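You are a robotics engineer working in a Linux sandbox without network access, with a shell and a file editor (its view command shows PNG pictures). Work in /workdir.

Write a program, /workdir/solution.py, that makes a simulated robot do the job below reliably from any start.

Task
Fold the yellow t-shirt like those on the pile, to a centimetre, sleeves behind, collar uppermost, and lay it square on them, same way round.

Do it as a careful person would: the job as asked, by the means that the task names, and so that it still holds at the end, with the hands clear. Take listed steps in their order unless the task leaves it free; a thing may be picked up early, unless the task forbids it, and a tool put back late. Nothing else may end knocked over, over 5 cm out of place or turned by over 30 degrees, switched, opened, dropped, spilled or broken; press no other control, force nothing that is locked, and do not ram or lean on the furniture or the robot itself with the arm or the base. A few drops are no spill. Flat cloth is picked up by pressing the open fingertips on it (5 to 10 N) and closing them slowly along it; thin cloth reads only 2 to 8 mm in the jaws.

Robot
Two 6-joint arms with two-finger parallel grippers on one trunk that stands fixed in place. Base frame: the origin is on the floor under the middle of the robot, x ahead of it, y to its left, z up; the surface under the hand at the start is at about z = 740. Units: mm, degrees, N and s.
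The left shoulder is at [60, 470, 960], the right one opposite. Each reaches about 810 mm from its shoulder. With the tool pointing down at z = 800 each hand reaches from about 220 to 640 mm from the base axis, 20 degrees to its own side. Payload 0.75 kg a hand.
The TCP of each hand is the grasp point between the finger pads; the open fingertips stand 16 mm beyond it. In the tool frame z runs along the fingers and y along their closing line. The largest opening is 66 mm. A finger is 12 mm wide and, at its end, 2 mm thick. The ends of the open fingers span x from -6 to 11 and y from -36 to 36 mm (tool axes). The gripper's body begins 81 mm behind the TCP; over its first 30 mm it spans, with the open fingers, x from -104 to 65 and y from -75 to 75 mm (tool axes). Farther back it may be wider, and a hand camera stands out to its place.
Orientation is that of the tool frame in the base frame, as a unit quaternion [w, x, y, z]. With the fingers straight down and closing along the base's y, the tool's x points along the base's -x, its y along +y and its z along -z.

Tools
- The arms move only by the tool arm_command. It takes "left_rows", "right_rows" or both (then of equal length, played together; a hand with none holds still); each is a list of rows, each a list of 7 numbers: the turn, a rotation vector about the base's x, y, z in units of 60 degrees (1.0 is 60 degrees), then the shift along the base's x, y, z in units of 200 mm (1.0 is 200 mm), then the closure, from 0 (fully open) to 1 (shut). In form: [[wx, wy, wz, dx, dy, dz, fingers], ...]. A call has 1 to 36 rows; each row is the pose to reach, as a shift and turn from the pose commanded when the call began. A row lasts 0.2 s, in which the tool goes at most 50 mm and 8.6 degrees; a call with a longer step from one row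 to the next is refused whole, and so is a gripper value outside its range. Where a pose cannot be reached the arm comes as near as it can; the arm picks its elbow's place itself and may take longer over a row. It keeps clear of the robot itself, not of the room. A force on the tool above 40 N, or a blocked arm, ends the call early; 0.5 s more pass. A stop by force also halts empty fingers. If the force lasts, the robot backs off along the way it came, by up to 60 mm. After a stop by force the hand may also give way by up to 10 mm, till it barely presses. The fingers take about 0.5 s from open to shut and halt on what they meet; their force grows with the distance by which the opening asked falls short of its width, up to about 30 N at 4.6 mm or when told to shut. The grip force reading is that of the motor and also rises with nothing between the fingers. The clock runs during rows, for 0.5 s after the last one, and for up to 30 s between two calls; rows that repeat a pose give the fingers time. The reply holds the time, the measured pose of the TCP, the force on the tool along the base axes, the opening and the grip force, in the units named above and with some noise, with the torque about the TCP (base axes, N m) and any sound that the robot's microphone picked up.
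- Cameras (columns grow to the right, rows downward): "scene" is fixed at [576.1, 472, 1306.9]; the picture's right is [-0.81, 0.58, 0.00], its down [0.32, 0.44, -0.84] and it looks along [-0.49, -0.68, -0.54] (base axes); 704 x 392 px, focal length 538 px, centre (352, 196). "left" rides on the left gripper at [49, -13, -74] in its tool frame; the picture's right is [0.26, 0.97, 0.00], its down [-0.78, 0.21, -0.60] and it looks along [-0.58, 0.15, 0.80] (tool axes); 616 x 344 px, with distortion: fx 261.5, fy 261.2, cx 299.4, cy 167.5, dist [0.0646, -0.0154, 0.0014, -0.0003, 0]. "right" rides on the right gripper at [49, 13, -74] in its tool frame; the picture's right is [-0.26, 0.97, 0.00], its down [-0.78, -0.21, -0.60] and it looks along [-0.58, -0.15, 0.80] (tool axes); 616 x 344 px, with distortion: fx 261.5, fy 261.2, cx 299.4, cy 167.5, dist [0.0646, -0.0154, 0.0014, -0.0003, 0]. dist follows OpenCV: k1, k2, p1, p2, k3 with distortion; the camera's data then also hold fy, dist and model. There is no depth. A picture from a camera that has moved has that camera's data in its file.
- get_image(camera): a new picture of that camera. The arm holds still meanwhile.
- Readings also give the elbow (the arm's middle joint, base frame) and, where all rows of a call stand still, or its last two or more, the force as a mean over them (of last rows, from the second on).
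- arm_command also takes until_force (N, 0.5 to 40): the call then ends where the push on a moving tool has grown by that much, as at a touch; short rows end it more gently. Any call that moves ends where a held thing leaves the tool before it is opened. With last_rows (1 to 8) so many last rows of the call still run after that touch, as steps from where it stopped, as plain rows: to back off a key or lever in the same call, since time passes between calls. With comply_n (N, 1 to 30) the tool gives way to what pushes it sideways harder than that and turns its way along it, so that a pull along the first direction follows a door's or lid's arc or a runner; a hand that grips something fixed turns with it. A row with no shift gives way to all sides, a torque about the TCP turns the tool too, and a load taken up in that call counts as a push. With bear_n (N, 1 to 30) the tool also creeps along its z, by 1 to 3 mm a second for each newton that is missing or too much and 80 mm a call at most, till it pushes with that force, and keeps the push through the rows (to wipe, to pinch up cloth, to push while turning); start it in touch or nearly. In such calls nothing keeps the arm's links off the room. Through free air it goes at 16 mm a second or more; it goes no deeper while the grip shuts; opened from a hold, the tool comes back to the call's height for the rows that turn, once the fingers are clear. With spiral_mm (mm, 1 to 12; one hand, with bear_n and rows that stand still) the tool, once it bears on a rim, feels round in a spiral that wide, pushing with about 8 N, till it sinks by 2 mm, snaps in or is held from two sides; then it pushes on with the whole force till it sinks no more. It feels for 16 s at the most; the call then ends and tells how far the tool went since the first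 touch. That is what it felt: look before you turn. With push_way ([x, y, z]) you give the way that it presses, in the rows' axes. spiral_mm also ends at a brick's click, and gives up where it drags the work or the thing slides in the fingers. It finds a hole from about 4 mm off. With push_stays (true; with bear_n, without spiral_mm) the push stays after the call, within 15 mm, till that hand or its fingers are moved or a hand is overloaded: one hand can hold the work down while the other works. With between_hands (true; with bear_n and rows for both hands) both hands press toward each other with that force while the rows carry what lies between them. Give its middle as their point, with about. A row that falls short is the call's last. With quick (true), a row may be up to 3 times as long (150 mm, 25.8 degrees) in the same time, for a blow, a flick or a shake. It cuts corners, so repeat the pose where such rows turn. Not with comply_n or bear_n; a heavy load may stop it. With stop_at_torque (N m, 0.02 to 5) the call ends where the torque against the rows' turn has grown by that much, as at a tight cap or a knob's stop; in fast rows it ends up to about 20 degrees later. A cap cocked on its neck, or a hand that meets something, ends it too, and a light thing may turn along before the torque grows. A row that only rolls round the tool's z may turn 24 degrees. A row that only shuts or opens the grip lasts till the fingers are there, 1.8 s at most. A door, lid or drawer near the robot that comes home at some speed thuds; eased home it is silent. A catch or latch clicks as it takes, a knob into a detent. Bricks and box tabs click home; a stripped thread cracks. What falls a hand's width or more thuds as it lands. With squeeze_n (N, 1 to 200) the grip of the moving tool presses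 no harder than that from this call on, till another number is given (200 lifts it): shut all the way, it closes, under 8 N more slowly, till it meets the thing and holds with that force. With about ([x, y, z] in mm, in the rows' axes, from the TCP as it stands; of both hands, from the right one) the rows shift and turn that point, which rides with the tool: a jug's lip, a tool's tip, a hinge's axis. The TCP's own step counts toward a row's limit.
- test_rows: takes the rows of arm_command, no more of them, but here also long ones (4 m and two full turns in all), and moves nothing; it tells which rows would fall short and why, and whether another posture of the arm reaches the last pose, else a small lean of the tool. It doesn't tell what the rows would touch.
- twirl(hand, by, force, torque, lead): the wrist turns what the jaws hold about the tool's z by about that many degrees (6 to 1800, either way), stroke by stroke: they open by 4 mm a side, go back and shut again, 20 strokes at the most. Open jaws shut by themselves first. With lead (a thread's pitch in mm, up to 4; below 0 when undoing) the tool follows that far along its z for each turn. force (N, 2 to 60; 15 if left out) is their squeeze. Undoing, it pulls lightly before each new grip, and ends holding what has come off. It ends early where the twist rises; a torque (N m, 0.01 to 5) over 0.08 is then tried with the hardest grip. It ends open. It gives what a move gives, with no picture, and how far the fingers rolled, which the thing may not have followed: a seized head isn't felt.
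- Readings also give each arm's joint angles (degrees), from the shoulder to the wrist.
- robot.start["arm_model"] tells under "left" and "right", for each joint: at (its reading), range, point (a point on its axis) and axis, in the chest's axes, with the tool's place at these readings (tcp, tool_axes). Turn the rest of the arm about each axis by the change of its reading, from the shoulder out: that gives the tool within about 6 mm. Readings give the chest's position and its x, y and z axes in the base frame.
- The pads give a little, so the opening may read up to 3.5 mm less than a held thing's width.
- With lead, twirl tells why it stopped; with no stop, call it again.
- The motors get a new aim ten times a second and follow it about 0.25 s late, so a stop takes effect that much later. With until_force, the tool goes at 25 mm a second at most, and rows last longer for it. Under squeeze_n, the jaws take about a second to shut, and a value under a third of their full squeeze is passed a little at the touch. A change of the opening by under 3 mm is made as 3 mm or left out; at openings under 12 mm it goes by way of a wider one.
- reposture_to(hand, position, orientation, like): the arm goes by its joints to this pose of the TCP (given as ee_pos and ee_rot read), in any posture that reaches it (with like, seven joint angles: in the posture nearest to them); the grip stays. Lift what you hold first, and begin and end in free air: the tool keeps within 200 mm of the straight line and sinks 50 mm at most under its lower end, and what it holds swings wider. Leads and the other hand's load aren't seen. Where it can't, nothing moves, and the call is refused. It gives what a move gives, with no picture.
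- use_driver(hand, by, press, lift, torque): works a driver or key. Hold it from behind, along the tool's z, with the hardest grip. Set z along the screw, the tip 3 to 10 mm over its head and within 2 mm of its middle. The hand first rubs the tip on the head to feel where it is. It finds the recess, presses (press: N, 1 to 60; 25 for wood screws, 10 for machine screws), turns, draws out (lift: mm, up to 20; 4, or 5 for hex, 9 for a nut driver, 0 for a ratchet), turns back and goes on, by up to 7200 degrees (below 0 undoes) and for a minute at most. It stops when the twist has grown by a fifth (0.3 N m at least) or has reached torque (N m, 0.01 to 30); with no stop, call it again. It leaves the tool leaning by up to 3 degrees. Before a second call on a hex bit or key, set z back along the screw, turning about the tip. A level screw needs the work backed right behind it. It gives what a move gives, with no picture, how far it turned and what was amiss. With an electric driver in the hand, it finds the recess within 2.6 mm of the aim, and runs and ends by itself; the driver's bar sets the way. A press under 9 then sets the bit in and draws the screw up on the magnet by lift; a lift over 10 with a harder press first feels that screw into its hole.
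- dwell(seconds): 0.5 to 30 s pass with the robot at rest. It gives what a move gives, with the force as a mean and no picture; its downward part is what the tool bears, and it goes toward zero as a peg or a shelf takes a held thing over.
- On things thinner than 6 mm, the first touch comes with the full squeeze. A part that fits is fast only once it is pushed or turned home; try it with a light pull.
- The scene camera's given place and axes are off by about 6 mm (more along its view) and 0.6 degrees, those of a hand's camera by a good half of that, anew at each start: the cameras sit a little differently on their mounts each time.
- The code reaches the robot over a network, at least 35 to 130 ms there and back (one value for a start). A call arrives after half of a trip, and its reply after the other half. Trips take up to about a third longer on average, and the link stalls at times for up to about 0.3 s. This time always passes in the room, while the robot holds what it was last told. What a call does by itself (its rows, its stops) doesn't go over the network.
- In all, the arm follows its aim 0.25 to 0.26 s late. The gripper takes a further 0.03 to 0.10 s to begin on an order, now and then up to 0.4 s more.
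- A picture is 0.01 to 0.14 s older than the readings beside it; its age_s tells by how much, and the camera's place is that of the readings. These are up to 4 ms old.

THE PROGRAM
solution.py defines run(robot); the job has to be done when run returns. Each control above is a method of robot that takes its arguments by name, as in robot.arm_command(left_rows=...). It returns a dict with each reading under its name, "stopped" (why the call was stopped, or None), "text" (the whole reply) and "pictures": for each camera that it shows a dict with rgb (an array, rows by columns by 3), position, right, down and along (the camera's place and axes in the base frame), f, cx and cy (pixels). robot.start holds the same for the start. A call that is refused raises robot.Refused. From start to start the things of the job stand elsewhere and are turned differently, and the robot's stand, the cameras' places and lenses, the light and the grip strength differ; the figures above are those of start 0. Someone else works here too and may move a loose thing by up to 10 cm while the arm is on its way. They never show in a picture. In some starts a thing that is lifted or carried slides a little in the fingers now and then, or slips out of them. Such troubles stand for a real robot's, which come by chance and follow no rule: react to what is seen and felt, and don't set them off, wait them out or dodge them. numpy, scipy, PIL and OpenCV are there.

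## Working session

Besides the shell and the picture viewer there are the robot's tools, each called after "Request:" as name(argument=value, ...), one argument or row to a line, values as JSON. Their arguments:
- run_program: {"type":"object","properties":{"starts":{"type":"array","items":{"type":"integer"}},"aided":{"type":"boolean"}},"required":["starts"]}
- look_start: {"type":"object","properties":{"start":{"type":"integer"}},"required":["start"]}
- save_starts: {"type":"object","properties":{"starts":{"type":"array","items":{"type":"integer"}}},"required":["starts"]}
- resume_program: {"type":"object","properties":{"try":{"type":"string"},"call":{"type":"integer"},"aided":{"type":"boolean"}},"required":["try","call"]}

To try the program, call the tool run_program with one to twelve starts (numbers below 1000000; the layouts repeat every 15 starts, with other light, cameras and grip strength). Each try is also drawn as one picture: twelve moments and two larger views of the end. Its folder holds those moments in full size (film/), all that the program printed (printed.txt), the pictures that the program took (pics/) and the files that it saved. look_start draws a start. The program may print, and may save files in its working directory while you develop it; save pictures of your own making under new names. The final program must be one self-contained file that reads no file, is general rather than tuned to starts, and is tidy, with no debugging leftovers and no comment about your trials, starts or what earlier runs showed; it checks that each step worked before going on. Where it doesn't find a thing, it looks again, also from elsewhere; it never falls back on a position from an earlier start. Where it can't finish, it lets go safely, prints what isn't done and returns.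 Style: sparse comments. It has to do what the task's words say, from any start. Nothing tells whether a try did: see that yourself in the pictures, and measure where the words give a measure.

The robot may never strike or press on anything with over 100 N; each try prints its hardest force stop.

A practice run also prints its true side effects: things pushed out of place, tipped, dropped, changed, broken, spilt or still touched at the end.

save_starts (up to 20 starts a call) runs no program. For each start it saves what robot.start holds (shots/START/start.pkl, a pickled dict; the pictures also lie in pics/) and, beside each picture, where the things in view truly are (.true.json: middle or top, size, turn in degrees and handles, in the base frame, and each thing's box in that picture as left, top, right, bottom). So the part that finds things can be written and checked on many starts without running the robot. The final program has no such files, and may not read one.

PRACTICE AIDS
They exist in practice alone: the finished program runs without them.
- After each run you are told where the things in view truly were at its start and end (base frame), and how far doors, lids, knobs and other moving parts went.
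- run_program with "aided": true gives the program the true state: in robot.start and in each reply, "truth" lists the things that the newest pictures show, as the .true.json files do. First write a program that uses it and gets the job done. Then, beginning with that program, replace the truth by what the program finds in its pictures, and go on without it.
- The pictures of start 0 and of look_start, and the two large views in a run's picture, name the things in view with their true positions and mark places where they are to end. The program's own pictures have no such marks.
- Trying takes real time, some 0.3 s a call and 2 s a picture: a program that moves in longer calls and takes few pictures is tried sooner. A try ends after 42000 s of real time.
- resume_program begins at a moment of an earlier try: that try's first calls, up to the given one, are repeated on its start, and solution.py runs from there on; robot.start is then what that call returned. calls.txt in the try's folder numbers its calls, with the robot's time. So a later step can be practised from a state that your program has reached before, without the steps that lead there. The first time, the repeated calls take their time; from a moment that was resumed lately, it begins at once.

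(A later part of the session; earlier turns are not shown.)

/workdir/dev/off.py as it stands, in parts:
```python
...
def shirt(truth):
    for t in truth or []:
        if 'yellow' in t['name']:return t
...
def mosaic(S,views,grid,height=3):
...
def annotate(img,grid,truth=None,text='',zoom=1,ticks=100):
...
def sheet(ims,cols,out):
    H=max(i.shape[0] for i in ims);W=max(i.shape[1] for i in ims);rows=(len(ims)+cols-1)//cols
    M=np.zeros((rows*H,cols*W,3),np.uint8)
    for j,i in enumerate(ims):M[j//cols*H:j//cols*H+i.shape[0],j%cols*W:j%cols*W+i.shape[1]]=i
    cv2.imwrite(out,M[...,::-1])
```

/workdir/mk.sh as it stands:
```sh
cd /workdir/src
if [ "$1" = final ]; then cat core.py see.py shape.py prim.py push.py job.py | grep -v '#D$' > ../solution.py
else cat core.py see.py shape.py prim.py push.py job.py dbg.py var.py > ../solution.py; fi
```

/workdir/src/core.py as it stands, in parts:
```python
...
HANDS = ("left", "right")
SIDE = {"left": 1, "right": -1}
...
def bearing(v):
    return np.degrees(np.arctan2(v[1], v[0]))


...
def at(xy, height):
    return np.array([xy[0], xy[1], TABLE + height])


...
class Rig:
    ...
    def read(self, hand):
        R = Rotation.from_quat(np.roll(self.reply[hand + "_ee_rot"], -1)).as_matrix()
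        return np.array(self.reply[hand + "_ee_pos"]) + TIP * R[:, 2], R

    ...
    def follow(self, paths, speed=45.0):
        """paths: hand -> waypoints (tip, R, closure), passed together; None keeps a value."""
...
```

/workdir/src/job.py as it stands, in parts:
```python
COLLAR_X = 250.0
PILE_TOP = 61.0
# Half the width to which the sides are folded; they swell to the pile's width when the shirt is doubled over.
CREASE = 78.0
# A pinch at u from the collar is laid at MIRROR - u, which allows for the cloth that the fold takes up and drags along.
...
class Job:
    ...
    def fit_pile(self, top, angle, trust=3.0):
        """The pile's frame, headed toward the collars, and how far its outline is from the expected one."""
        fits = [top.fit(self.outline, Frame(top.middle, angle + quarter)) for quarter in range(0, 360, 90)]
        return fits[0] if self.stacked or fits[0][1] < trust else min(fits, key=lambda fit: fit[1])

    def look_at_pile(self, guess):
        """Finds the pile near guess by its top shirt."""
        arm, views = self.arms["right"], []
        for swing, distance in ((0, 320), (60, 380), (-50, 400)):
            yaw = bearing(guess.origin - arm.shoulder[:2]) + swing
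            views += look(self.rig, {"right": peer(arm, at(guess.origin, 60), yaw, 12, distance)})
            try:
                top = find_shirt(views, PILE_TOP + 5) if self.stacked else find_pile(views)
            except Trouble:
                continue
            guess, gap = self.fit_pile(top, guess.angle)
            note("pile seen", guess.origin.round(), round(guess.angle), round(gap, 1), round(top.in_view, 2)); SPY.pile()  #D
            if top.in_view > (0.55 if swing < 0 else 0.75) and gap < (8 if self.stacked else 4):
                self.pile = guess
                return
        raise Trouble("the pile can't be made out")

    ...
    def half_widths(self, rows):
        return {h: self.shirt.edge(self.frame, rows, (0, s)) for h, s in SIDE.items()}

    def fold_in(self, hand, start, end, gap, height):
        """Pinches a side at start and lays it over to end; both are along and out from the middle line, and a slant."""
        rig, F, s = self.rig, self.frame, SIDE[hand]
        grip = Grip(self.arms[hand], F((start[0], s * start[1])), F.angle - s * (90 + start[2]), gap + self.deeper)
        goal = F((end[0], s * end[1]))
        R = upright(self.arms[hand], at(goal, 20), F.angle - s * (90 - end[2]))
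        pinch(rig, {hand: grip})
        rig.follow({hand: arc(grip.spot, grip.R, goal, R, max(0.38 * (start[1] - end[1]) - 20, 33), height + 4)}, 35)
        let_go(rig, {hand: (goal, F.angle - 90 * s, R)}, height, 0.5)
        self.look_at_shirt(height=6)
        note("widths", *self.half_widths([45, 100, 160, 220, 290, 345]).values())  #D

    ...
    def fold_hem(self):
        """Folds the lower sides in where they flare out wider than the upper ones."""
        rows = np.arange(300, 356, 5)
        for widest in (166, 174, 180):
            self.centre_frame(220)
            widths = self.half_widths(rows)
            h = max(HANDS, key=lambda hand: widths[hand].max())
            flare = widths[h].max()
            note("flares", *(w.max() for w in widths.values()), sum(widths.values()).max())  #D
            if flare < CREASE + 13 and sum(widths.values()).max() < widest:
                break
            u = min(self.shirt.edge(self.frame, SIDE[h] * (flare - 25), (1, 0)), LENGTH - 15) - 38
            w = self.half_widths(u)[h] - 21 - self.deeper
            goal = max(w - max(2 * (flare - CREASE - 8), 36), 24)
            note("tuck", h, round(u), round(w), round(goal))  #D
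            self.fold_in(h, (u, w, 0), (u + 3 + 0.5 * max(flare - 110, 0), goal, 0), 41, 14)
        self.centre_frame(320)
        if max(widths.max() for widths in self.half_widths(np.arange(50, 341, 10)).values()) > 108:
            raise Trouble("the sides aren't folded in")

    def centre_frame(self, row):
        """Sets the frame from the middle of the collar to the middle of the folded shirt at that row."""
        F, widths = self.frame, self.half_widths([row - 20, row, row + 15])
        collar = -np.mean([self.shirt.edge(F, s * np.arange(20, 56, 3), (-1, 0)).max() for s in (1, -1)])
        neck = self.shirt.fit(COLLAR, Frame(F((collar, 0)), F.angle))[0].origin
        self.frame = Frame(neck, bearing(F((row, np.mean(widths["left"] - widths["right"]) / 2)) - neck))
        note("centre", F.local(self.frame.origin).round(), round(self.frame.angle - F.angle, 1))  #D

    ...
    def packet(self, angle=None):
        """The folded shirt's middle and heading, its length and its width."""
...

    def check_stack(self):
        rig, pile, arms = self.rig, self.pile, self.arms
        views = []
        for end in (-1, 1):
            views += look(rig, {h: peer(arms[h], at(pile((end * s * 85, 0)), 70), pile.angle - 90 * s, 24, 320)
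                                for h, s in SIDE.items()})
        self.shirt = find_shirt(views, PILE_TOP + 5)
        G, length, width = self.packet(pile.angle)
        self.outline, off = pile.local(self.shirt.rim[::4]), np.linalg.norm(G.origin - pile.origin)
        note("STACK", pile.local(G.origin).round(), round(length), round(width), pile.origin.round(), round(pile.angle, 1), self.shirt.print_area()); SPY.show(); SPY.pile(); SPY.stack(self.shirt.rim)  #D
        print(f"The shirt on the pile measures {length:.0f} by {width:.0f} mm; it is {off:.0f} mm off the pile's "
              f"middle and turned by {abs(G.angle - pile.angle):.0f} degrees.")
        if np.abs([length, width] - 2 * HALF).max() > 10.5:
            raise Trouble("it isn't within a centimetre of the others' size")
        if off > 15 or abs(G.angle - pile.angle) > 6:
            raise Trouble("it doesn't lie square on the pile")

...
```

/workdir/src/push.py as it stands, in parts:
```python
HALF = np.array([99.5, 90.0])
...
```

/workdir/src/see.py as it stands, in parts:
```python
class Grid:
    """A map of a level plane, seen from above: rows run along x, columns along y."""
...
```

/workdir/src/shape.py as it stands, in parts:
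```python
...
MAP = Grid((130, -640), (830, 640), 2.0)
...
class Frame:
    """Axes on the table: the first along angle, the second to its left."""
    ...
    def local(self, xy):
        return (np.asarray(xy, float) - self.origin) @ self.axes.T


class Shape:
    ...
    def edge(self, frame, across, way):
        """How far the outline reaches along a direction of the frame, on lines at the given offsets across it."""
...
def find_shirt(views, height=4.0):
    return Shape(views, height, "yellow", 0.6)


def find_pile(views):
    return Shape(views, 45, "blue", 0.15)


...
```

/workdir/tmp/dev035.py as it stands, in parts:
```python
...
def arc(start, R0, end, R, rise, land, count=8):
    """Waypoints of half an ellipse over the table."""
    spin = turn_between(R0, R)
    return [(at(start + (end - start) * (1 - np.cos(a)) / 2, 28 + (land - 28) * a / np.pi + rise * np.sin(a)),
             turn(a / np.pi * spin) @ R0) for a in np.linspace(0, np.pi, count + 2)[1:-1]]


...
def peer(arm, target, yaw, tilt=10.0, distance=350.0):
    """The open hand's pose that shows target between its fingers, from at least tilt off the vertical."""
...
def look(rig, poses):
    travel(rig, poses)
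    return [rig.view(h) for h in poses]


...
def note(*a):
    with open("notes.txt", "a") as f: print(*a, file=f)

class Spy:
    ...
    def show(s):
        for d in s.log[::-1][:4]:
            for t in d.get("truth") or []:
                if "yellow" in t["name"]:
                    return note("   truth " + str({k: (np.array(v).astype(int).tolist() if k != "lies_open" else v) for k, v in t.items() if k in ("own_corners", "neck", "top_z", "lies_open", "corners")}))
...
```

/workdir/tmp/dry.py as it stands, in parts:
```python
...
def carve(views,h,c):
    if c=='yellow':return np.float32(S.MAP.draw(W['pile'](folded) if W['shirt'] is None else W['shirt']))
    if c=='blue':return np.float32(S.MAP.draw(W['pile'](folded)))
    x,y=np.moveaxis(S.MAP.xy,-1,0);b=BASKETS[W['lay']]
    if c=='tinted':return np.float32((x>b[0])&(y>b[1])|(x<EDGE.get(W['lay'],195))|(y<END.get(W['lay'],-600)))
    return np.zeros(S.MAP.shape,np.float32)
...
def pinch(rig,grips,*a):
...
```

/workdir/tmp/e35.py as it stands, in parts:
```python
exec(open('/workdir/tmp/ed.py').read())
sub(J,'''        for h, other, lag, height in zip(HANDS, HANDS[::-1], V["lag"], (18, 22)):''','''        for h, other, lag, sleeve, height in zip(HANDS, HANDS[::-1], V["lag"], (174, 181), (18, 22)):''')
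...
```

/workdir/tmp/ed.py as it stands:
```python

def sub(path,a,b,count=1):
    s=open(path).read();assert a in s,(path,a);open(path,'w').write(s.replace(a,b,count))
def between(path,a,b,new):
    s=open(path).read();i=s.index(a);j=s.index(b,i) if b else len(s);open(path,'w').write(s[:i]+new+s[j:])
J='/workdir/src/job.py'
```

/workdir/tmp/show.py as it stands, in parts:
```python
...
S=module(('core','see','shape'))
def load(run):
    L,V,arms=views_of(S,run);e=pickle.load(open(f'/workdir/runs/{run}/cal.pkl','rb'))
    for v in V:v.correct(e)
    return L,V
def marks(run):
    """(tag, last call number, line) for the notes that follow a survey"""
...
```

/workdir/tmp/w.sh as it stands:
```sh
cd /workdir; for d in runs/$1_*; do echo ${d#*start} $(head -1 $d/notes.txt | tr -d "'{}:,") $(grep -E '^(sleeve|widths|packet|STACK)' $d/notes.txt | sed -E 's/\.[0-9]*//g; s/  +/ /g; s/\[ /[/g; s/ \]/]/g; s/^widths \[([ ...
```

```bash
cd /workdir; python - <<'E'
exec(open('/workdir/tmp/ed.py').read())
between(J,'''    def look_at_pile(self, guess):''','''            guess, gap = self.fit_pile(top, guess.angle)''','''    def pile_views(self, centre):
        """More and more views of the pile from above."""
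        arm, views = self.arms["right"], []
        for swing, distance in ((0, 320), (60, 380), (-50, 400)):
            yaw = bearing(centre - arm.shoulder[:2]) + swing
            views += look(self.rig, {"right": peer(arm, at(centre, 60), yaw, 12, distance)})
            yield views

    def look_at_pile(self, guess):
        """Finds the pile near guess by its top shirt."""
        for views in self.pile_views(guess.origin):
            try:
                top = find_shirt(views, STACK_TOP) if self.stacked else find_pile(views)
            except Trouble:
                continue
''')
sub(J,'(0.55 if swing < 0 else 0.75)','(0.55 if len(views) > 2 else 0.75)')
sub(J,'''PILE_TOP = 61.0
''','''PILE_TOP = 61.0
STACK_TOP = 75.0
''')
between(J,'''    def check_stack(self):''','''        G, length, width = self.packet(pile.angle)''','''    def check_stack(self):
        for views in self.pile_views(self.pile.origin):
            self.shirt = find_shirt(views, STACK_TOP)
            if self.shirt.in_view > 0.95:
                break
        # The shirt underneath shows beyond the fold if it has been dragged along.
        beneath = ndimage.binary_opening(carve(views, PILE_TOP - 6, "blue") > 0.15) & (self.shirt.field > -50)
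        dragged = HALF[0] + self.pile.local(MAP.xy[beneath])[:, 0].min(initial=-HALF[0])
        pile = self.pile = Frame(self.pile((dragged, 0)), self.pile.angle)
''')
between(J,'''        for widest in (166, 174, 180):''','''            u = min(self.shirt.edge(self.frame, SIDE[h] * (flare''','''        for allowed in (10, 16, 22):
            self.centre_frame(220)
            widths = self.half_widths(rows)
            h, other = sorted(HANDS, key=lambda hand: -widths[hand].max())
            flare = widths[h].max()
            excess = np.max(widths[h] + np.minimum(widths[other], CREASE + 10)) - 2 * CREASE - 1
            note("flares", *(w.max() for w in widths.values()), excess)  #D
            if excess < allowed and flare < 102:
                break
''')
sub(J,'''goal = max(w - max(2 * (flare - CREASE - 8), 36), 24)''','''goal = max(w - max(excess * (1 + excess / 150), 16), 24)''')
sub(J,'''        pinch(rig, {hand: grip})
        rig.follow({hand: arc(grip.spot, grip.R, goal, R, max(0.38 * (start[1] - end[1]) - 20, 33), height + 4)}, 35)
''','''        reach = start[1] - end[1]
        rise = max(0.38 * reach - 20, min(0.7 * reach, 33))
        pinch(rig, {hand: grip})
        rig.follow({hand: arc(grip.spot, grip.R, goal, R, rise, height + 4)}, 35)
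''')
E
sed -n '/def pile_views/,/def follow_pile/p;/def fold_hem/,/def centre_frame/p;/def check_stack/,/def do/p' src/job.py; sh mk.sh; python tmp/dry.py 1 7; mkdir -p old/src037; cp src/*.py old/src037/
```

```text
    def pile_views(self, centre):
        """More and more views of the pile from above."""
        arm, views = self.arms["right"], []
        for swing, distance in ((0, 320), (60, 380), (-50, 400)):
            yaw = bearing(centre - arm.shoulder[:2]) + swing
            views += look(self.rig, {"right": peer(arm, at(centre, 60), yaw, 12, distance)})
            yield views

    def look_at_pile(self, guess):
        """Finds the pile near guess by its top shirt."""
        for views in self.pile_views(guess.origin):
            try:
                top = find_shirt(views, STACK_TOP) if self.stacked else find_pile(views)
            except Trouble:
                continue
            guess, gap = self.fit_pile(top, guess.angle)
            note("pile seen", guess.origin.round(), round(guess.angle), round(gap, 1), round(top.in_view, 2)); SPY.pile()  #D
            if top.in_view > (0.55 if len(views) > 2 else 0.75) and gap < (8 if self.stacked else 4):
                self.pile = guess
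                return
        raise Trouble("the pile can't be made out")

    def follow_pile(self):
    def fold_hem(self):
        """Folds the lower sides in where they flare out wider than the upper ones."""
        rows = np.arange(300, 356, 5)
        for allowed in (10, 16, 22):
            self.centre_frame(220)
            widths = self.half_widths(rows)
            h, other = sorted(HANDS, key=lambda hand: -widths[hand].max())
            flare = widths[h].max()
            excess = np.max(widths[h] + np.minimum(widths[other], CREASE + 10)) - 2 * CREASE - 1
            note("flares", *(w.max() for w in widths.values()), excess)  #D
            if excess < allowed and flare < 102:
                break
            u = min(self.shirt.edge(self.frame, SIDE[h] * (flare - 25), (1, 0)), LENGTH - 15) - 38
            w = self.half_widths(u)[h] - 21 - self.deeper
            goal = max(w - max(excess * (1 + excess / 150), 16), 24)
            note("tuck", h, round(u), round(w), round(goal))  #D
            self.fold_in(h, (u, w, 0), (u + 3 + 0.5 * max(flare - 110, 0), goal, 0), 41, 14)
        self.centre_frame(320)
        if max(widths.max() for widths in self.half_widths(np.arange(50, 341, 10)).values()) > 108:
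            raise Trouble("the sides aren't folded in")

    def centre_frame(self, row):
    def check_stack(self):
        for views in self.pile_views(self.pile.origin):
            self.shirt = find_shirt(views, STACK_TOP)
            if self.shirt.in_view > 0.95:
                break
        # The shirt underneath shows beyond the fold if it has been dragged along.
        beneath = ndimage.binary_opening(carve(views, PILE_TOP - 6, "blue") > 0.15) & (self.shirt.field > -50)
        dragged = HALF[0] + self.pile.local(MAP.xy[beneath])[:, 0].min(initial=-HALF[0])
        pile = self.pile = Frame(self.pile((dragged, 0)), self.pile.angle)
        G, length, width = self.packet(pile.angle)
        self.outline, off = pile.local(self.shirt.rim[::4]), np.linalg.norm(G.origin - pile.origin)
        note("STACK", pile.local(G.origin).round(), round(length), round(width), pile.origin.round(), round(pile.angle, 1), self.shirt.print_area()); SPY.show(); SPY.pile(); SPY.stack(self.shirt.rim)  #D
        print(f"The shirt on the pile measures {length:.0f} by {width:.0f} mm; it is {off:.0f} mm off the pile's "
              f"middle and turned by {abs(G.angle - pile.angle):.0f} degrees.")
        if np.abs([length, width] - 2 * HALF).max() > 10.5:
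            raise Trouble("it isn't within a centimetre of the others' size")
        if off > 15 or abs(G.angle - pile.angle) > 6:
            raise Trouble("it doesn't lie square on the pile")

    def do(self):
== 1 (544, -160, 12)
 clear:r(559,-228,9) clear:r(566,-325,2) fetch:r(554,-284,29) fetch:r(499,-194,22) fetch:r(504,-205,26) fetch:r(498,-193,27)The shirt on the pile measures 186 by 167 mm; it is 1 mm off the pile's middle and turned by 0 degrees.
Not done: it isn't within a centimetre of the others' size
 retur:r(551,-171,13) t=288
== 7 (444, -279, 27)
 clear:r(439,-265,12) clear:r(427,-345,-19) fetch:r(431,-328,-9) fetch:r(421,-236,24)The shirt on the pile measures 186 by 168 mm; it is 0 mm off the pile's middle and turned by 0 degrees.
Not done: it isn't within a centimetre of the others' size
 retur:r(436,-271,22) t=264
```

Request:
run_program(
  starts=[198,199,200,201,202,203,204,205,206,207,208,209],
  aided=false,
)

```text
start 198: the program ran to its end; ended at 340 s after 181 calls; force stops 0; side effects: none; picture: runs/037_start198/film.png
truly, at the start (base frame, mm): small yellow t-shirt middle [419.0, 7.0, 763.0], its own corners (two of the hem, then the upper outer ends) [[330.0, 26.0, 742.0], [369.0, -57.0, 755.0], [433.0, -96.0, 751.0], [430.0, 114.0, 741.0]], the middle of its top edge [503.0, -68.0, 754.0], 24% lying open; folded small t-shirt middle [420.0, -316.0, 791.0], turned -106.0 degrees; folded small t-shirt middle [419.0, -312.0, 770.0], turned -105.0 degrees; folded small t-shirt middle [412.0, -317.0, 750.0], turned -107.0 degrees
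truly, at the end (base frame, mm): small yellow t-shirt middle [404.0, -312.0, 813.0], its own corners (two of the hem, then the upper outer ends) [[489.0, -278.0, 808.0], [431.0, -391.0, 806.0], [433.0, -314.0, 806.0], [445.0, -356.0, 815.0]], the middle of its top edge [510.0, -330.0, 804.0], 31% lying open; folded small t-shirt middle [415.0, -314.0, 791.0], turned -105.0 degrees; folded small t-shirt middle [418.0, -314.0, 770.0], turned -103.0 degrees; folded small t-shirt middle [414.0, -312.0, 750.0], turned -104.0 degrees
pinch: the held thing left the tool; closing with less pressure
draw_out: the left hand caught no cloth
The shirt on the pile measures 198 by 183 mm; it is 6 mm off the pile's middle and turned by 0 degrees.

start 199: the program ran to its end; ended at 301 s after 163 calls; force stops 0; side effects: none; picture: runs/037_start199/film.png
truly, at the start (base frame, mm): small yellow t-shirt middle [433.0, -40.0, 763.0], its own corners (two of the hem, then the upper outer ends) [[350.0, -76.0, 742.0], [430.0, -120.0, 755.0], [505.0, -115.0, 751.0], [379.0, 53.0, 741.0]], the middle of its top edge [545.0, -51.0, 754.0], 24% lying open; folded small t-shirt middle [380.0, -416.0, 791.0], turned -84.0 degrees; folded small t-shirt middle [381.0, -408.0, 770.0], turned -83.0 degrees; folded small t-shirt middle [376.0, -415.0, 750.0], turned -86.0 degrees
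truly, at the end (base frame, mm): small yellow t-shirt middle [364.0, -428.0, 814.0], its own corners (two of the hem, then the upper outer ends) [[426.0, -402.0, 809.0], [413.0, -455.0, 809.0], [370.0, -468.0, 810.0], [419.0, -454.0, 822.0]], the middle of its top edge [472.0, -431.0, 803.0], 30% lying open; folded small t-shirt middle [378.0, -422.0, 791.0], turned -90.0 degrees; folded small t-shirt middle [379.0, -417.0, 770.0], turned -89.0 degrees; folded small t-shirt middle [375.0, -419.0, 750.0], turned -90.0 degrees
The shirt on the pile measures 199 by 179 mm; it is 6 mm off the pile's middle and turned by 0 degrees.

start 200: the program ran to its end; ended at 367 s after 193 calls; force stops 0; side effects: none; picture: runs/037_start200/film.png
truly, at the start (base frame, mm): small yellow t-shirt middle [381.0, -5.0, 763.0], its own corners (two of the hem, then the upper outer ends) [[290.0, -11.0, 742.0], [351.0, -79.0, 755.0], [423.0, -100.0, 751.0], [361.0, 101.0, 741.0]], the middle of its top edge [482.0, -53.0, 754.0], 24% lying open; folded small t-shirt middle [326.0, -330.0, 791.0], turned -77.0 degrees; folded small t-shirt middle [325.0, -321.0, 770.0], turned -76.0 degrees; folded small t-shirt middle [321.0, -329.0, 750.0], turned -79.0 degrees
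truly, at the end (base frame, mm): small yellow t-shirt middle [328.0, -336.0, 814.0], its own corners (two of the hem, then the upper outer ends) [[388.0, -266.0, 806.0], [412.0, -375.0, 807.0], [326.0, -399.0, 812.0], [383.0, -358.0, 808.0]], the middle of its top edge [431.0, -318.0, 802.0], 31% lying open; folded small t-shirt middle [334.0, -329.0, 791.0], turned -76.0 degrees; folded small t-shirt middle [336.0, -326.0, 770.0], turned -77.0 degrees; folded small t-shirt middle [331.0, -328.0, 750.0], turned -77.0 degrees
The shirt on the pile measures 195 by 180 mm; it is 6 mm off the pile's middle and turned by 1 degrees.

start 201: the program ran to its end; ended at 388 s after 209 calls; force stops 0; side effects: none; picture: runs/037_start201/film.png
truly, at the start (base frame, mm): small yellow t-shirt middle [433.0, 173.0, 763.0], its own corners (two of the hem, then the upper outer ends) [[346.0, 148.0, 742.0], [419.0, 94.0, 755.0], [494.0, 89.0, 751.0], [392.0, 272.0, 741.0]], the middle of its top edge [542.0, 146.0, 754.0], 24% lying open; folded small t-shirt middle [506.0, -248.0, 791.0], turned -62.0 degrees; folded small t-shirt middle [503.0, -245.0, 770.0], turned -61.0 degrees; folded small t-shirt middle [501.0, -251.0, 750.0], turned -64.0 degrees
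truly, at the end (base frame, mm): small yellow t-shirt middle [505.0, -241.0, 814.0], its own corners (two of the hem, then the upper outer ends) [[570.0, -181.0, 813.0], [553.0, -273.0, 809.0], [496.0, -299.0, 826.0], [549.0, -248.0, 806.0]], the middle of its top edge [609.0, -198.0, 801.0], 32% lying open; folded small t-shirt middle [517.0, -246.0, 791.0], turned -74.0 degrees; folded small t-shirt middle [513.0, -243.0, 770.0], turned -74.0 degrees; folded small t-shirt middle [510.0, -243.0, 750.0], turned -75.0 degrees
The shirt on the pile measures 195 by 194 mm; it is 10 mm off the pile's middle and turned by 3 degrees.
Not done: it isn't within a centimetre of the others' size

start 202: the program ran to its end; ended at 316 s after 173 calls; force stops 0; side effects: none; picture: runs/037_start202/film.png
truly, at the start (base frame, mm): small yellow t-shirt middle [352.0, -69.0, 763.0], its own corners (two of the hem, then the upper outer ends) [[262.0, -82.0, 742.0], [328.0, -146.0, 755.0], [401.0, -161.0, 751.0], [324.0, 35.0, 741.0]], the middle of its top edge [457.0, -110.0, 754.0], 24% lying open; folded small t-shirt middle [444.0, -279.0, 791.0], turned -63.0 degrees; folded small t-shirt middle [441.0, -275.0, 770.0], turned -62.0 degrees; folded small t-shirt middle [439.0, -281.0, 750.0], turned -64.0 degrees
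truly, at the end (base frame, mm): small yellow t-shirt middle [437.0, -277.0, 814.0], its own corners (two of the hem, then the upper outer ends) [[478.0, -220.0, 807.0], [511.0, -302.0, 807.0], [448.0, -271.0, 805.0], [504.0, -275.0, 818.0]], the middle of its top edge [539.0, -250.0, 803.0], 31% lying open; folded small t-shirt middle [444.0, -271.0, 791.0], turned -66.0 degrees; folded small t-shirt middle [447.0, -270.0, 770.0], turned -66.0 degrees; folded small t-shirt middle [446.0, -270.0, 750.0], turned -67.0 degrees
The shirt on the pile measures 195 by 179 mm; it is 5 mm off the pile's middle and turned by 4 degrees.

start 203: the program ran to its end; ended at 360 s after 190 calls; force stops 0; side effects: none; picture: runs/037_start203/film.png
truly, at the start (base frame, mm): small yellow t-shirt middle [403.0, -7.0, 763.0], its own corners (two of the hem, then the upper outer ends) [[312.0, -12.0, 742.0], [371.0, -82.0, 755.0], [443.0, -103.0, 751.0], [384.0, 99.0, 741.0]], the middle of its top edge [503.0, -58.0, 754.0], 24% lying open; folded small t-shirt middle [436.0, -234.0, 791.0], turned -99.0 degrees; folded small t-shirt middle [437.0, -229.0, 770.0], turned -97.0 degrees; folded small t-shirt middle [430.0, -234.0, 750.0], turned -100.0 degrees
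truly, at the end (base frame, mm): small yellow t-shirt middle [410.0, -217.0, 813.0], its own corners (two of the hem, then the upper outer ends) [[465.0, -164.0, 807.0], [469.0, -310.0, 810.0], [392.0, -321.0, 804.0], [446.0, -237.0, 806.0]], the middle of its top edge [525.0, -196.0, 797.0], 34% lying open; folded small t-shirt middle [418.0, -227.0, 791.0], turned -93.0 degrees; folded small t-shirt middle [422.0, -228.0, 770.0], turned -92.0 degrees; folded small t-shirt middle [418.0, -228.0, 750.0], turned -94.0 degrees
The shirt on the pile measures 197 by 207 mm; it is 3 mm off the pile's middle and turned by 2 degrees.
Not done: it isn't within a centimetre of the others' size

start 204: the program ran to its end; ended at 353 s after 191 calls; force stops 0; side effects: none; picture: runs/037_start204/film.png
truly, at the start (base frame, mm): small yellow t-shirt middle [350.0, 28.0, 763.0], its own corners (two of the hem, then the upper outer ends) [[259.0, 19.0, 742.0], [322.0, -47.0, 755.0], [395.0, -65.0, 751.0], [327.0, 133.0, 741.0]], the middle of its top edge [453.0, -17.0, 754.0], 24% lying open; folded small t-shirt middle [341.0, -170.0, 791.0], turned -106.0 degrees; folded small t-shirt middle [341.0, -166.0, 770.0], turned -105.0 degrees
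truly, at the end (base frame, mm): small yellow t-shirt middle [338.0, -172.0, 813.0], its own corners (two of the hem, then the upper outer ends) [[415.0, -168.0, 811.0], [378.0, -272.0, 806.0], [311.0, -197.0, 806.0], [383.0, -195.0, 817.0]], the middle of its top edge [438.0, -203.0, 802.0], 32% lying open; folded small t-shirt middle [344.0, -173.0, 791.0], turned -107.0 degrees; folded small t-shirt middle [342.0, -175.0, 770.0], turned -108.0 degrees; folded small t-shirt middle [340.0, -177.0, 750.0], turned -108.0 degrees
The shirt on the pile measures 191 by 190 mm; it is 3 mm off the pile's middle and turned by 1 degrees.

start 205: the program ran to its end; ended at 335 s after 181 calls; force stops 0; side effects: none; picture: runs/037_start205/film.png
truly, at the start (base frame, mm): small yellow t-shirt middle [425.0, -96.0, 763.0], its own corners (two of the hem, then the upper outer ends) [[334.0, -102.0, 742.0], [394.0, -171.0, 755.0], [466.0, -192.0, 751.0], [406.0, 9.0, 741.0]], the middle of its top edge [525.0, -146.0, 754.0], 24% lying open; folded small t-shirt middle [504.0, -377.0, 791.0], turned -88.0 degrees; folded small t-shirt middle [505.0, -371.0, 770.0], turned -87.0 degrees; folded small t-shirt middle [500.0, -378.0, 750.0], turned -90.0 degrees
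truly, at the end (base frame, mm): small yellow t-shirt middle [497.0, -378.0, 815.0], its own corners (two of the hem, then the upper outer ends) [[574.0, -323.0, 807.0], [557.0, -405.0, 812.0], [491.0, -403.0, 806.0], [537.0, -413.0, 829.0]], the middle of its top edge [599.0, -382.0, 803.0], 29% lying open; folded small t-shirt middle [505.0, -377.0, 791.0], turned -89.0 degrees; folded small t-shirt middle [504.0, -376.0, 770.0], turned -88.0 degrees; folded small t-shirt middle [499.0, -376.0, 750.0], turned -90.0 degrees
The shirt on the pile measures 194 by 169 mm; it is 1 mm off the pile's middle and turned by 1 degrees.
Not done: it isn't within a centimetre of the others' size

start 206: the program ran to its end; ended at 323 s after 177 calls; force stops 0; side effects: none; picture: runs/037_start206/film.png
truly, at the start (base frame, mm): small yellow t-shirt middle [390.0, 34.0, 763.0], its own corners (two of the hem, then the upper outer ends) [[299.0, 42.0, 742.0], [348.0, -35.0, 755.0], [416.0, -67.0, 751.0], [387.0, 141.0, 741.0]], the middle of its top edge [482.0, -31.0, 754.0], 24% lying open; folded small t-shirt middle [472.0, -287.0, 791.0], turned -59.0 degrees; folded small t-shirt middle [468.0, -286.0, 770.0], turned -58.0 degrees; folded small t-shirt middle [467.0, -292.0, 750.0], turned -61.0 degrees
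truly, at the end (base frame, mm): small yellow t-shirt middle [465.0, -292.0, 814.0], its own corners (two of the hem, then the upper outer ends) [[504.0, -238.0, 811.0], [544.0, -323.0, 810.0], [475.0, -358.0, 813.0], [516.0, -296.0, 808.0]], the middle of its top edge [571.0, -257.0, 802.0], 33% lying open; folded small t-shirt middle [476.0, -288.0, 791.0], turned -70.0 degrees; folded small t-shirt middle [479.0, -284.0, 770.0], turned -72.0 degrees; folded small t-shirt middle [476.0, -285.0, 750.0], turned -72.0 degrees
The shirt on the pile measures 198 by 185 mm; it is 4 mm off the pile's middle and turned by 1 degrees.

start 207: the program ran to its end; ended at 314 s after 168 calls; force stops 0; side effects: none; picture: runs/037_start207/film.png
truly, at the start (base frame, mm): small yellow t-shirt middle [314.0, -13.0, 763.0], its own corners (two of the hem, then the upper outer ends) [[234.0, -56.0, 742.0], [318.0, -94.0, 755.0], [392.0, -82.0, 751.0], [252.0, 75.0, 741.0]], the middle of its top edge [426.0, -15.0, 754.0], 24% lying open; folded small t-shirt middle [366.0, -243.0, 791.0], turned -87.0 degrees; folded small t-shirt middle [367.0, -236.0, 770.0], turned -86.0 degrees; folded small t-shirt middle [362.0, -244.0, 750.0], turned -89.0 degrees
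truly, at the end (base frame, mm): small yellow t-shirt middle [357.0, -230.0, 814.0], its own corners (two of the hem, then the upper outer ends) [[409.0, -149.0, 807.0], [429.0, -261.0, 807.0], [376.0, -241.0, 806.0], [396.0, -238.0, 827.0]], the middle of its top edge [459.0, -211.0, 803.0], 30% lying open; folded small t-shirt middle [365.0, -230.0, 791.0], turned -79.0 degrees; folded small t-shirt middle [366.0, -225.0, 770.0], turned -78.0 degrees; folded small t-shirt middle [362.0, -229.0, 750.0], turned -81.0 degrees
The shirt on the pile measures 190 by 179 mm; it is 4 mm off the pile's middle and turned by 3 degrees.

start 208: the program ran to its end; ended at 317 s after 171 calls; force stops 0; side effects: none; picture: runs/037_start208/film.png
truly, at the start (base frame, mm): small yellow t-shirt middle [367.0, -86.0, 763.0], its own corners (two of the hem, then the upper outer ends) [[276.0, -89.0, 742.0], [334.0, -160.0, 755.0], [406.0, -183.0, 751.0], [352.0, 20.0, 741.0]], the middle of its top edge [467.0, -139.0, 754.0], 24% lying open; folded small t-shirt middle [457.0, -324.0, 791.0], turned -121.0 degrees; folded small t-shirt middle [455.0, -320.0, 770.0], turned -120.0 degrees; folded small t-shirt middle [446.0, -320.0, 750.0], turned -123.0 degrees
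truly, at the end (base frame, mm): small yellow t-shirt middle [452.0, -330.0, 813.0], its own corners (two of the hem, then the upper outer ends) [[526.0, -310.0, 807.0], [495.0, -392.0, 806.0], [460.0, -356.0, 806.0], [471.0, -355.0, 817.0]], the middle of its top edge [554.0, -369.0, 798.0], 32% lying open; folded small t-shirt middle [455.0, -334.0, 791.0], turned -111.0 degrees; folded small t-shirt middle [455.0, -333.0, 770.0], turned -110.0 degrees; folded small t-shirt middle [450.0, -329.0, 750.0], turned -112.0 degrees
The shirt on the pile measures 196 by 183 mm; it is 2 mm off the pile's middle and turned by 0 degrees.

start 209: the program ran to its end; ended at 330 s after 175 calls; force stops 0; side effects: none; picture: runs/037_start209/film.png
truly, at the start (base frame, mm): small yellow t-shirt middle [343.0, -44.0, 763.0], its own corners (two of the hem, then the upper outer ends) [[254.0, -27.0, 742.0], [295.0, -109.0, 755.0], [359.0, -147.0, 751.0], [352.0, 63.0, 741.0]], the middle of its top edge [428.0, -118.0, 754.0], 24% lying open; folded small t-shirt middle [353.0, -411.0, 791.0], turned -90.0 degrees; folded small t-shirt middle [354.0, -406.0, 770.0], turned -89.0 degrees; folded small t-shirt middle [349.0, -412.0, 750.0], turned -92.0 degrees
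truly, at the end (base frame, mm): small yellow t-shirt middle [350.0, -416.0, 814.0], its own corners (two of the hem, then the upper outer ends) [[424.0, -353.0, 808.0], [412.0, -425.0, 813.0], [338.0, -444.0, 815.0], [391.0, -445.0, 823.0]], the middle of its top edge [450.0, -411.0, 803.0], 29% lying open; folded small t-shirt middle [356.0, -413.0, 791.0], turned -86.0 degrees; folded small t-shirt middle [357.0, -405.0, 770.0], turned -85.0 degrees
The shirt on the pile measures 192 by 177 mm; it is 2 mm off the pile's middle and turned by 0 degrees.
```

```bash
cd /workdir; sh tmp/w.sh 037; for d in runs/037_*; do echo ${d#*start} $(grep -E '^(flares|tuck)' $d/notes.txt | tr '\n' ';'); done; cat > tmp/topv.py <<'E'
exec(open('/workdir/tmp/show.py').read().split("if __name__")[0])
ims=[]
for run in sys.argv[1:]:
    L,V=load(run);t,n,l=[m for m in marks(run) if m[0]=='STACK'][-1];v=[float(x) for x in re.findall(r'-?\d+\.?\d*',l)];F=S.Frame(v[4:6],v[6])
    W=[v for v in V if n-3<=v.n<=n+1 and v.camera=='right'];g=S.Grid((-135,-135),(135,135),1.15);g2=S.Grid((-135,-135),(135,135),1.15);g2.xy=F(g.xy)
    im,px=annotate(mosaic(S,W,g2,75),g,None,f'{run[9:]} {v[2]:.0f}x{v[3]:.0f}');cv2.rectangle(im,px([99.5,90]),px([-99.5,-90]),(255,0,0));ims.append(im)
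sheet(ims,6,'/workdir/tmp/a.png')
E
python tmp/topv.py $(cd runs; ls -d 037_*)
```

```text
198 s [125 184 15] -23 (78 79 80 82 86 87) s [123 176 16] -20 (78 81 80 82 86 87|77 78 75 77 81 82) (69 77 79 87 97 101|86 82 76 68 55 34) P199x173 P199x174 S198x183
199 s [121 179 16] -17 (80 81 77 78 79 79) s [120 182 20] -26 (74 77 75 76 79 77|83 84 80 83 98 130) (78 80 79 83 88 91|79 81 78 75 70 64) P192x170 P187x161 S199x179
200 s [124 184 19] -23 (75 80 76 77 77 78) s [128 171 23] -9 (71 78 76 77 77 78|82 81 83 84 86 93) (76 80 78 75 62 55|77 77 79 80 80 86) P191x175 P191x173 S195x180
201 s [130 182 19] -21 (78 74 73 76 81 83) s [141 149 50] 1 (78 74 73 76 82 81|83 78 70 71 129 86) (79 72 76 79 84 87|83 78 70 60 66 67) P192x177 P194x176 S195x194
202 s [123 185 15] -24 (82 75 77 77 80 81) s [122 178 28] -17 (80 77 77 77 78 81|87 84 84 86 91 92) (85 81 80 77 66 59|82 80 81 86 90 94) P198x176 P197x176 S195x179
203 s [125 185 22] -24 (77 74 72 79 80 79) s [132 172 20] -4 (77 74 72 79 78 79|87 87 87 88 91 92) (83 78 78 76 67 61|86 83 83 85 88 88) P194x196 P195x194 S197x207
204 s [121 179 15] -17 (82 75 77 81 96 129) s [127 179 28] -18 (80 75 77 81 96 128|77 78 76 78 84 86) (83 76 78 79 74 70|75 77 78 80 88 92) P188x174 S191x190
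205 s [122 183 19] -21 (74 76 75 77 78 78) s [123 177 28] -14 (76 79 77 79 78 78|79 77 78 78 111 135) (79 82 81 85 89 91|77 78 75 73 67 60) P194x166 S194x169
206 s [123 185 13] -25 (80 76 74 78 98 126) s [122 179 25] -17 (80 76 72 78 98 127|77 81 83 87 89 91) (79 77 78 81 80 76|85 80 81 80 81 83) P204x178 P202x177 S198x185
207 s [130 179 16] -16 (87 83 85 88 92 94) s [122 184 22] -39 (89 89 87 90 94 96|70 66 67 65 73 75) (78 78 78 79 80 82|79 79 80 76 67 57) P196x172 S190x179
208 s [120 182 19] -20 (80 79 77 79 81 80) s [122 169 16] -7 (80 79 78 80 81 80|88 85 86 85 87 86) (87 85 80 79 70 64|77 81 79 80 83 83) P196x182 P198x181 S196x183
209 s [129 185 17] -24 (81 82 78 81 80 81) s [122 176 27] -21 (75 76 76 79 80 81|80 82 79 81 115 132) (76 78 80 84 89 96|79 81 77 73 62 54) P184x167 P185x167 S192x177
198 flares 84.0 87.0 13.0;tuck right 332 64 48;flares 82.5 65.0 -9.5;
199 flares 82.0 130.0 55.0;tuck right 316 96 24;flares 85.5 74.5 1.0;
200 flares 87.0 86.5 16.5;tuck left 332 64 46;flares 65.5 80.5 -11.5;
201 flares 79.0 139.0 61.0;tuck right 284 112 27;flares 74.0 82.5 -2.0;
202 flares 87.5 86.5 16.5;tuck left 332 66 48;flares 73.0 83.5 -1.0;
203 flares 89.0 86.5 18.5;tuck left 324 66 45;flares 74.0 80.5 -3.0;
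204 flares 124.0 90.5 55.0;tuck left 324 98 24;flares 74.5 90.5 7.0;
205 flares 77.5 138.0 57.0;tuck right 314 108 29;flares 84.5 73.5 -3.0;
206 flares 137.0 83.0 61.5;tuck left 306 108 24;flares 79.0 82.5 4.5;
207 flares 79.0 93.0 13.0;tuck right 326 72 56;flares 79.0 65.5 -13.5;
208 flares 86.0 84.5 11.0;tuck left 332 64 48;flares 72.5 80.5 -5.5;
209 flares 81.5 137.0 60.5;tuck right 310 104 24;flares 87.5 67.5 -6.5;
```

View /workdir/tmp/a.png

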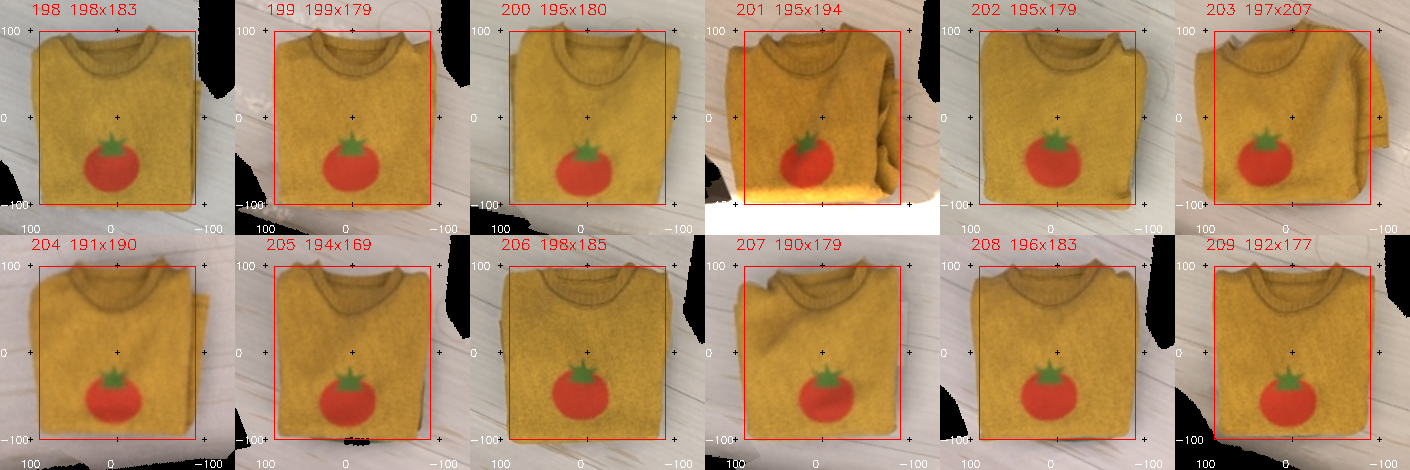

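```bash
cd /workdir; python tmp/show.py 5 1.7 hem2,flat-1,widths1,widths-1,packet0 037_start201 037_start203 037_start200 037_start204; grep -E '^(short|flat|hem|half)' runs/037_start20[13]/notes.txt | cut -c14-150
```

```text
t201/notes.txt:hem [564.  38.] 1.6 1.1 0.0
t201/notes.txt:hem [564.  38.] 1.6 1.1 0.0
t201/notes.txt:hem [653.  29.] 1.9 1.8 0.0
t201/notes.txt:hem [653.  29.] 1.9 1.8 0.0
t201/notes.txt:hem [649.  29.] 3.9 1.1 0.0
t201/notes.txt:short 5 [70. 63.]
t201/notes.txt:hem [648.  29.] 1.4 4.6 0.0
t201/notes.txt:short 3 [18.  7.]
t201/notes.txt:hem [649.  34.] 3.3 3.0 0.0
t201/notes.txt:short 1 [13.  5.]
t201/notes.txt:hem [649.  34.] 3.3 3.0 0.0
t201/notes.txt:flat [269.   1.] 5.1 3.8
t201/notes.txt:hemwidth 272.5
t201/notes.txt:hem [649.  34.] 3.3 3.0 0.0
t201/notes.txt:hem [643.  26.] 0.1 1.9 0.0
t201/notes.txt:hem [643.  26.] 0.1 1.9 0.0
t201/notes.txt:flat [268.   3.] 4.5 6.3
t201/notes.txt:hemwidth 278.5
t201/notes.txt:half {'left': np.float64(32.5), 'right': np.float64(29.5)} {'left': np.float64(56.0), 'right': np.float64(59.5)} 71.616374
t203/notes.txt:hem [557.  15.] -2.5 1.3 0.0
t203/notes.txt:hem [557.  15.] -2.5 1.3 0.0
t203/notes.txt:hem [648.  24.] 0.9 1.4 0.0
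t203/notes.txt:hem [648.  24.] 0.9 1.4 0.0
t203/notes.txt:hem [627.  30.] 3.0 1.7 0.0
t203/notes.txt:short 5 [59. 53.]
t203/notes.txt:hem [627.  30.] 0.7 5.5 0.0
t203/notes.txt:short 3 [24. 11.]
t203/notes.txt:hem [621.  26.] 6.5 9.8 0.0
t203/notes.txt:short 1 [ 9. 17.]
t203/notes.txt:hem [621.  26.] 6.5 9.8 0.0
t203/notes.txt:flat [243. -13.] 7.5 9.9
t203/notes.txt:hemwidth 241.5
t203/notes.txt:hem [621.  26.] 6.6 9.8 0.0
t203/notes.txt:hem [629.  19.] 1.8 5.8 0.0
t203/notes.txt:hem [629.  19.] 1.8 5.8 0.0
t203/notes.txt:flat [250.  13.] 1.1 7.8
t203/notes.txt:hemwidth 261.5
t203/notes.txt:half {'left': np.float64(25.5), 'right': np.float64(39.5)} {'left': np.float64(58.0), 'right': np.float64(67.5)} 59.212459
```

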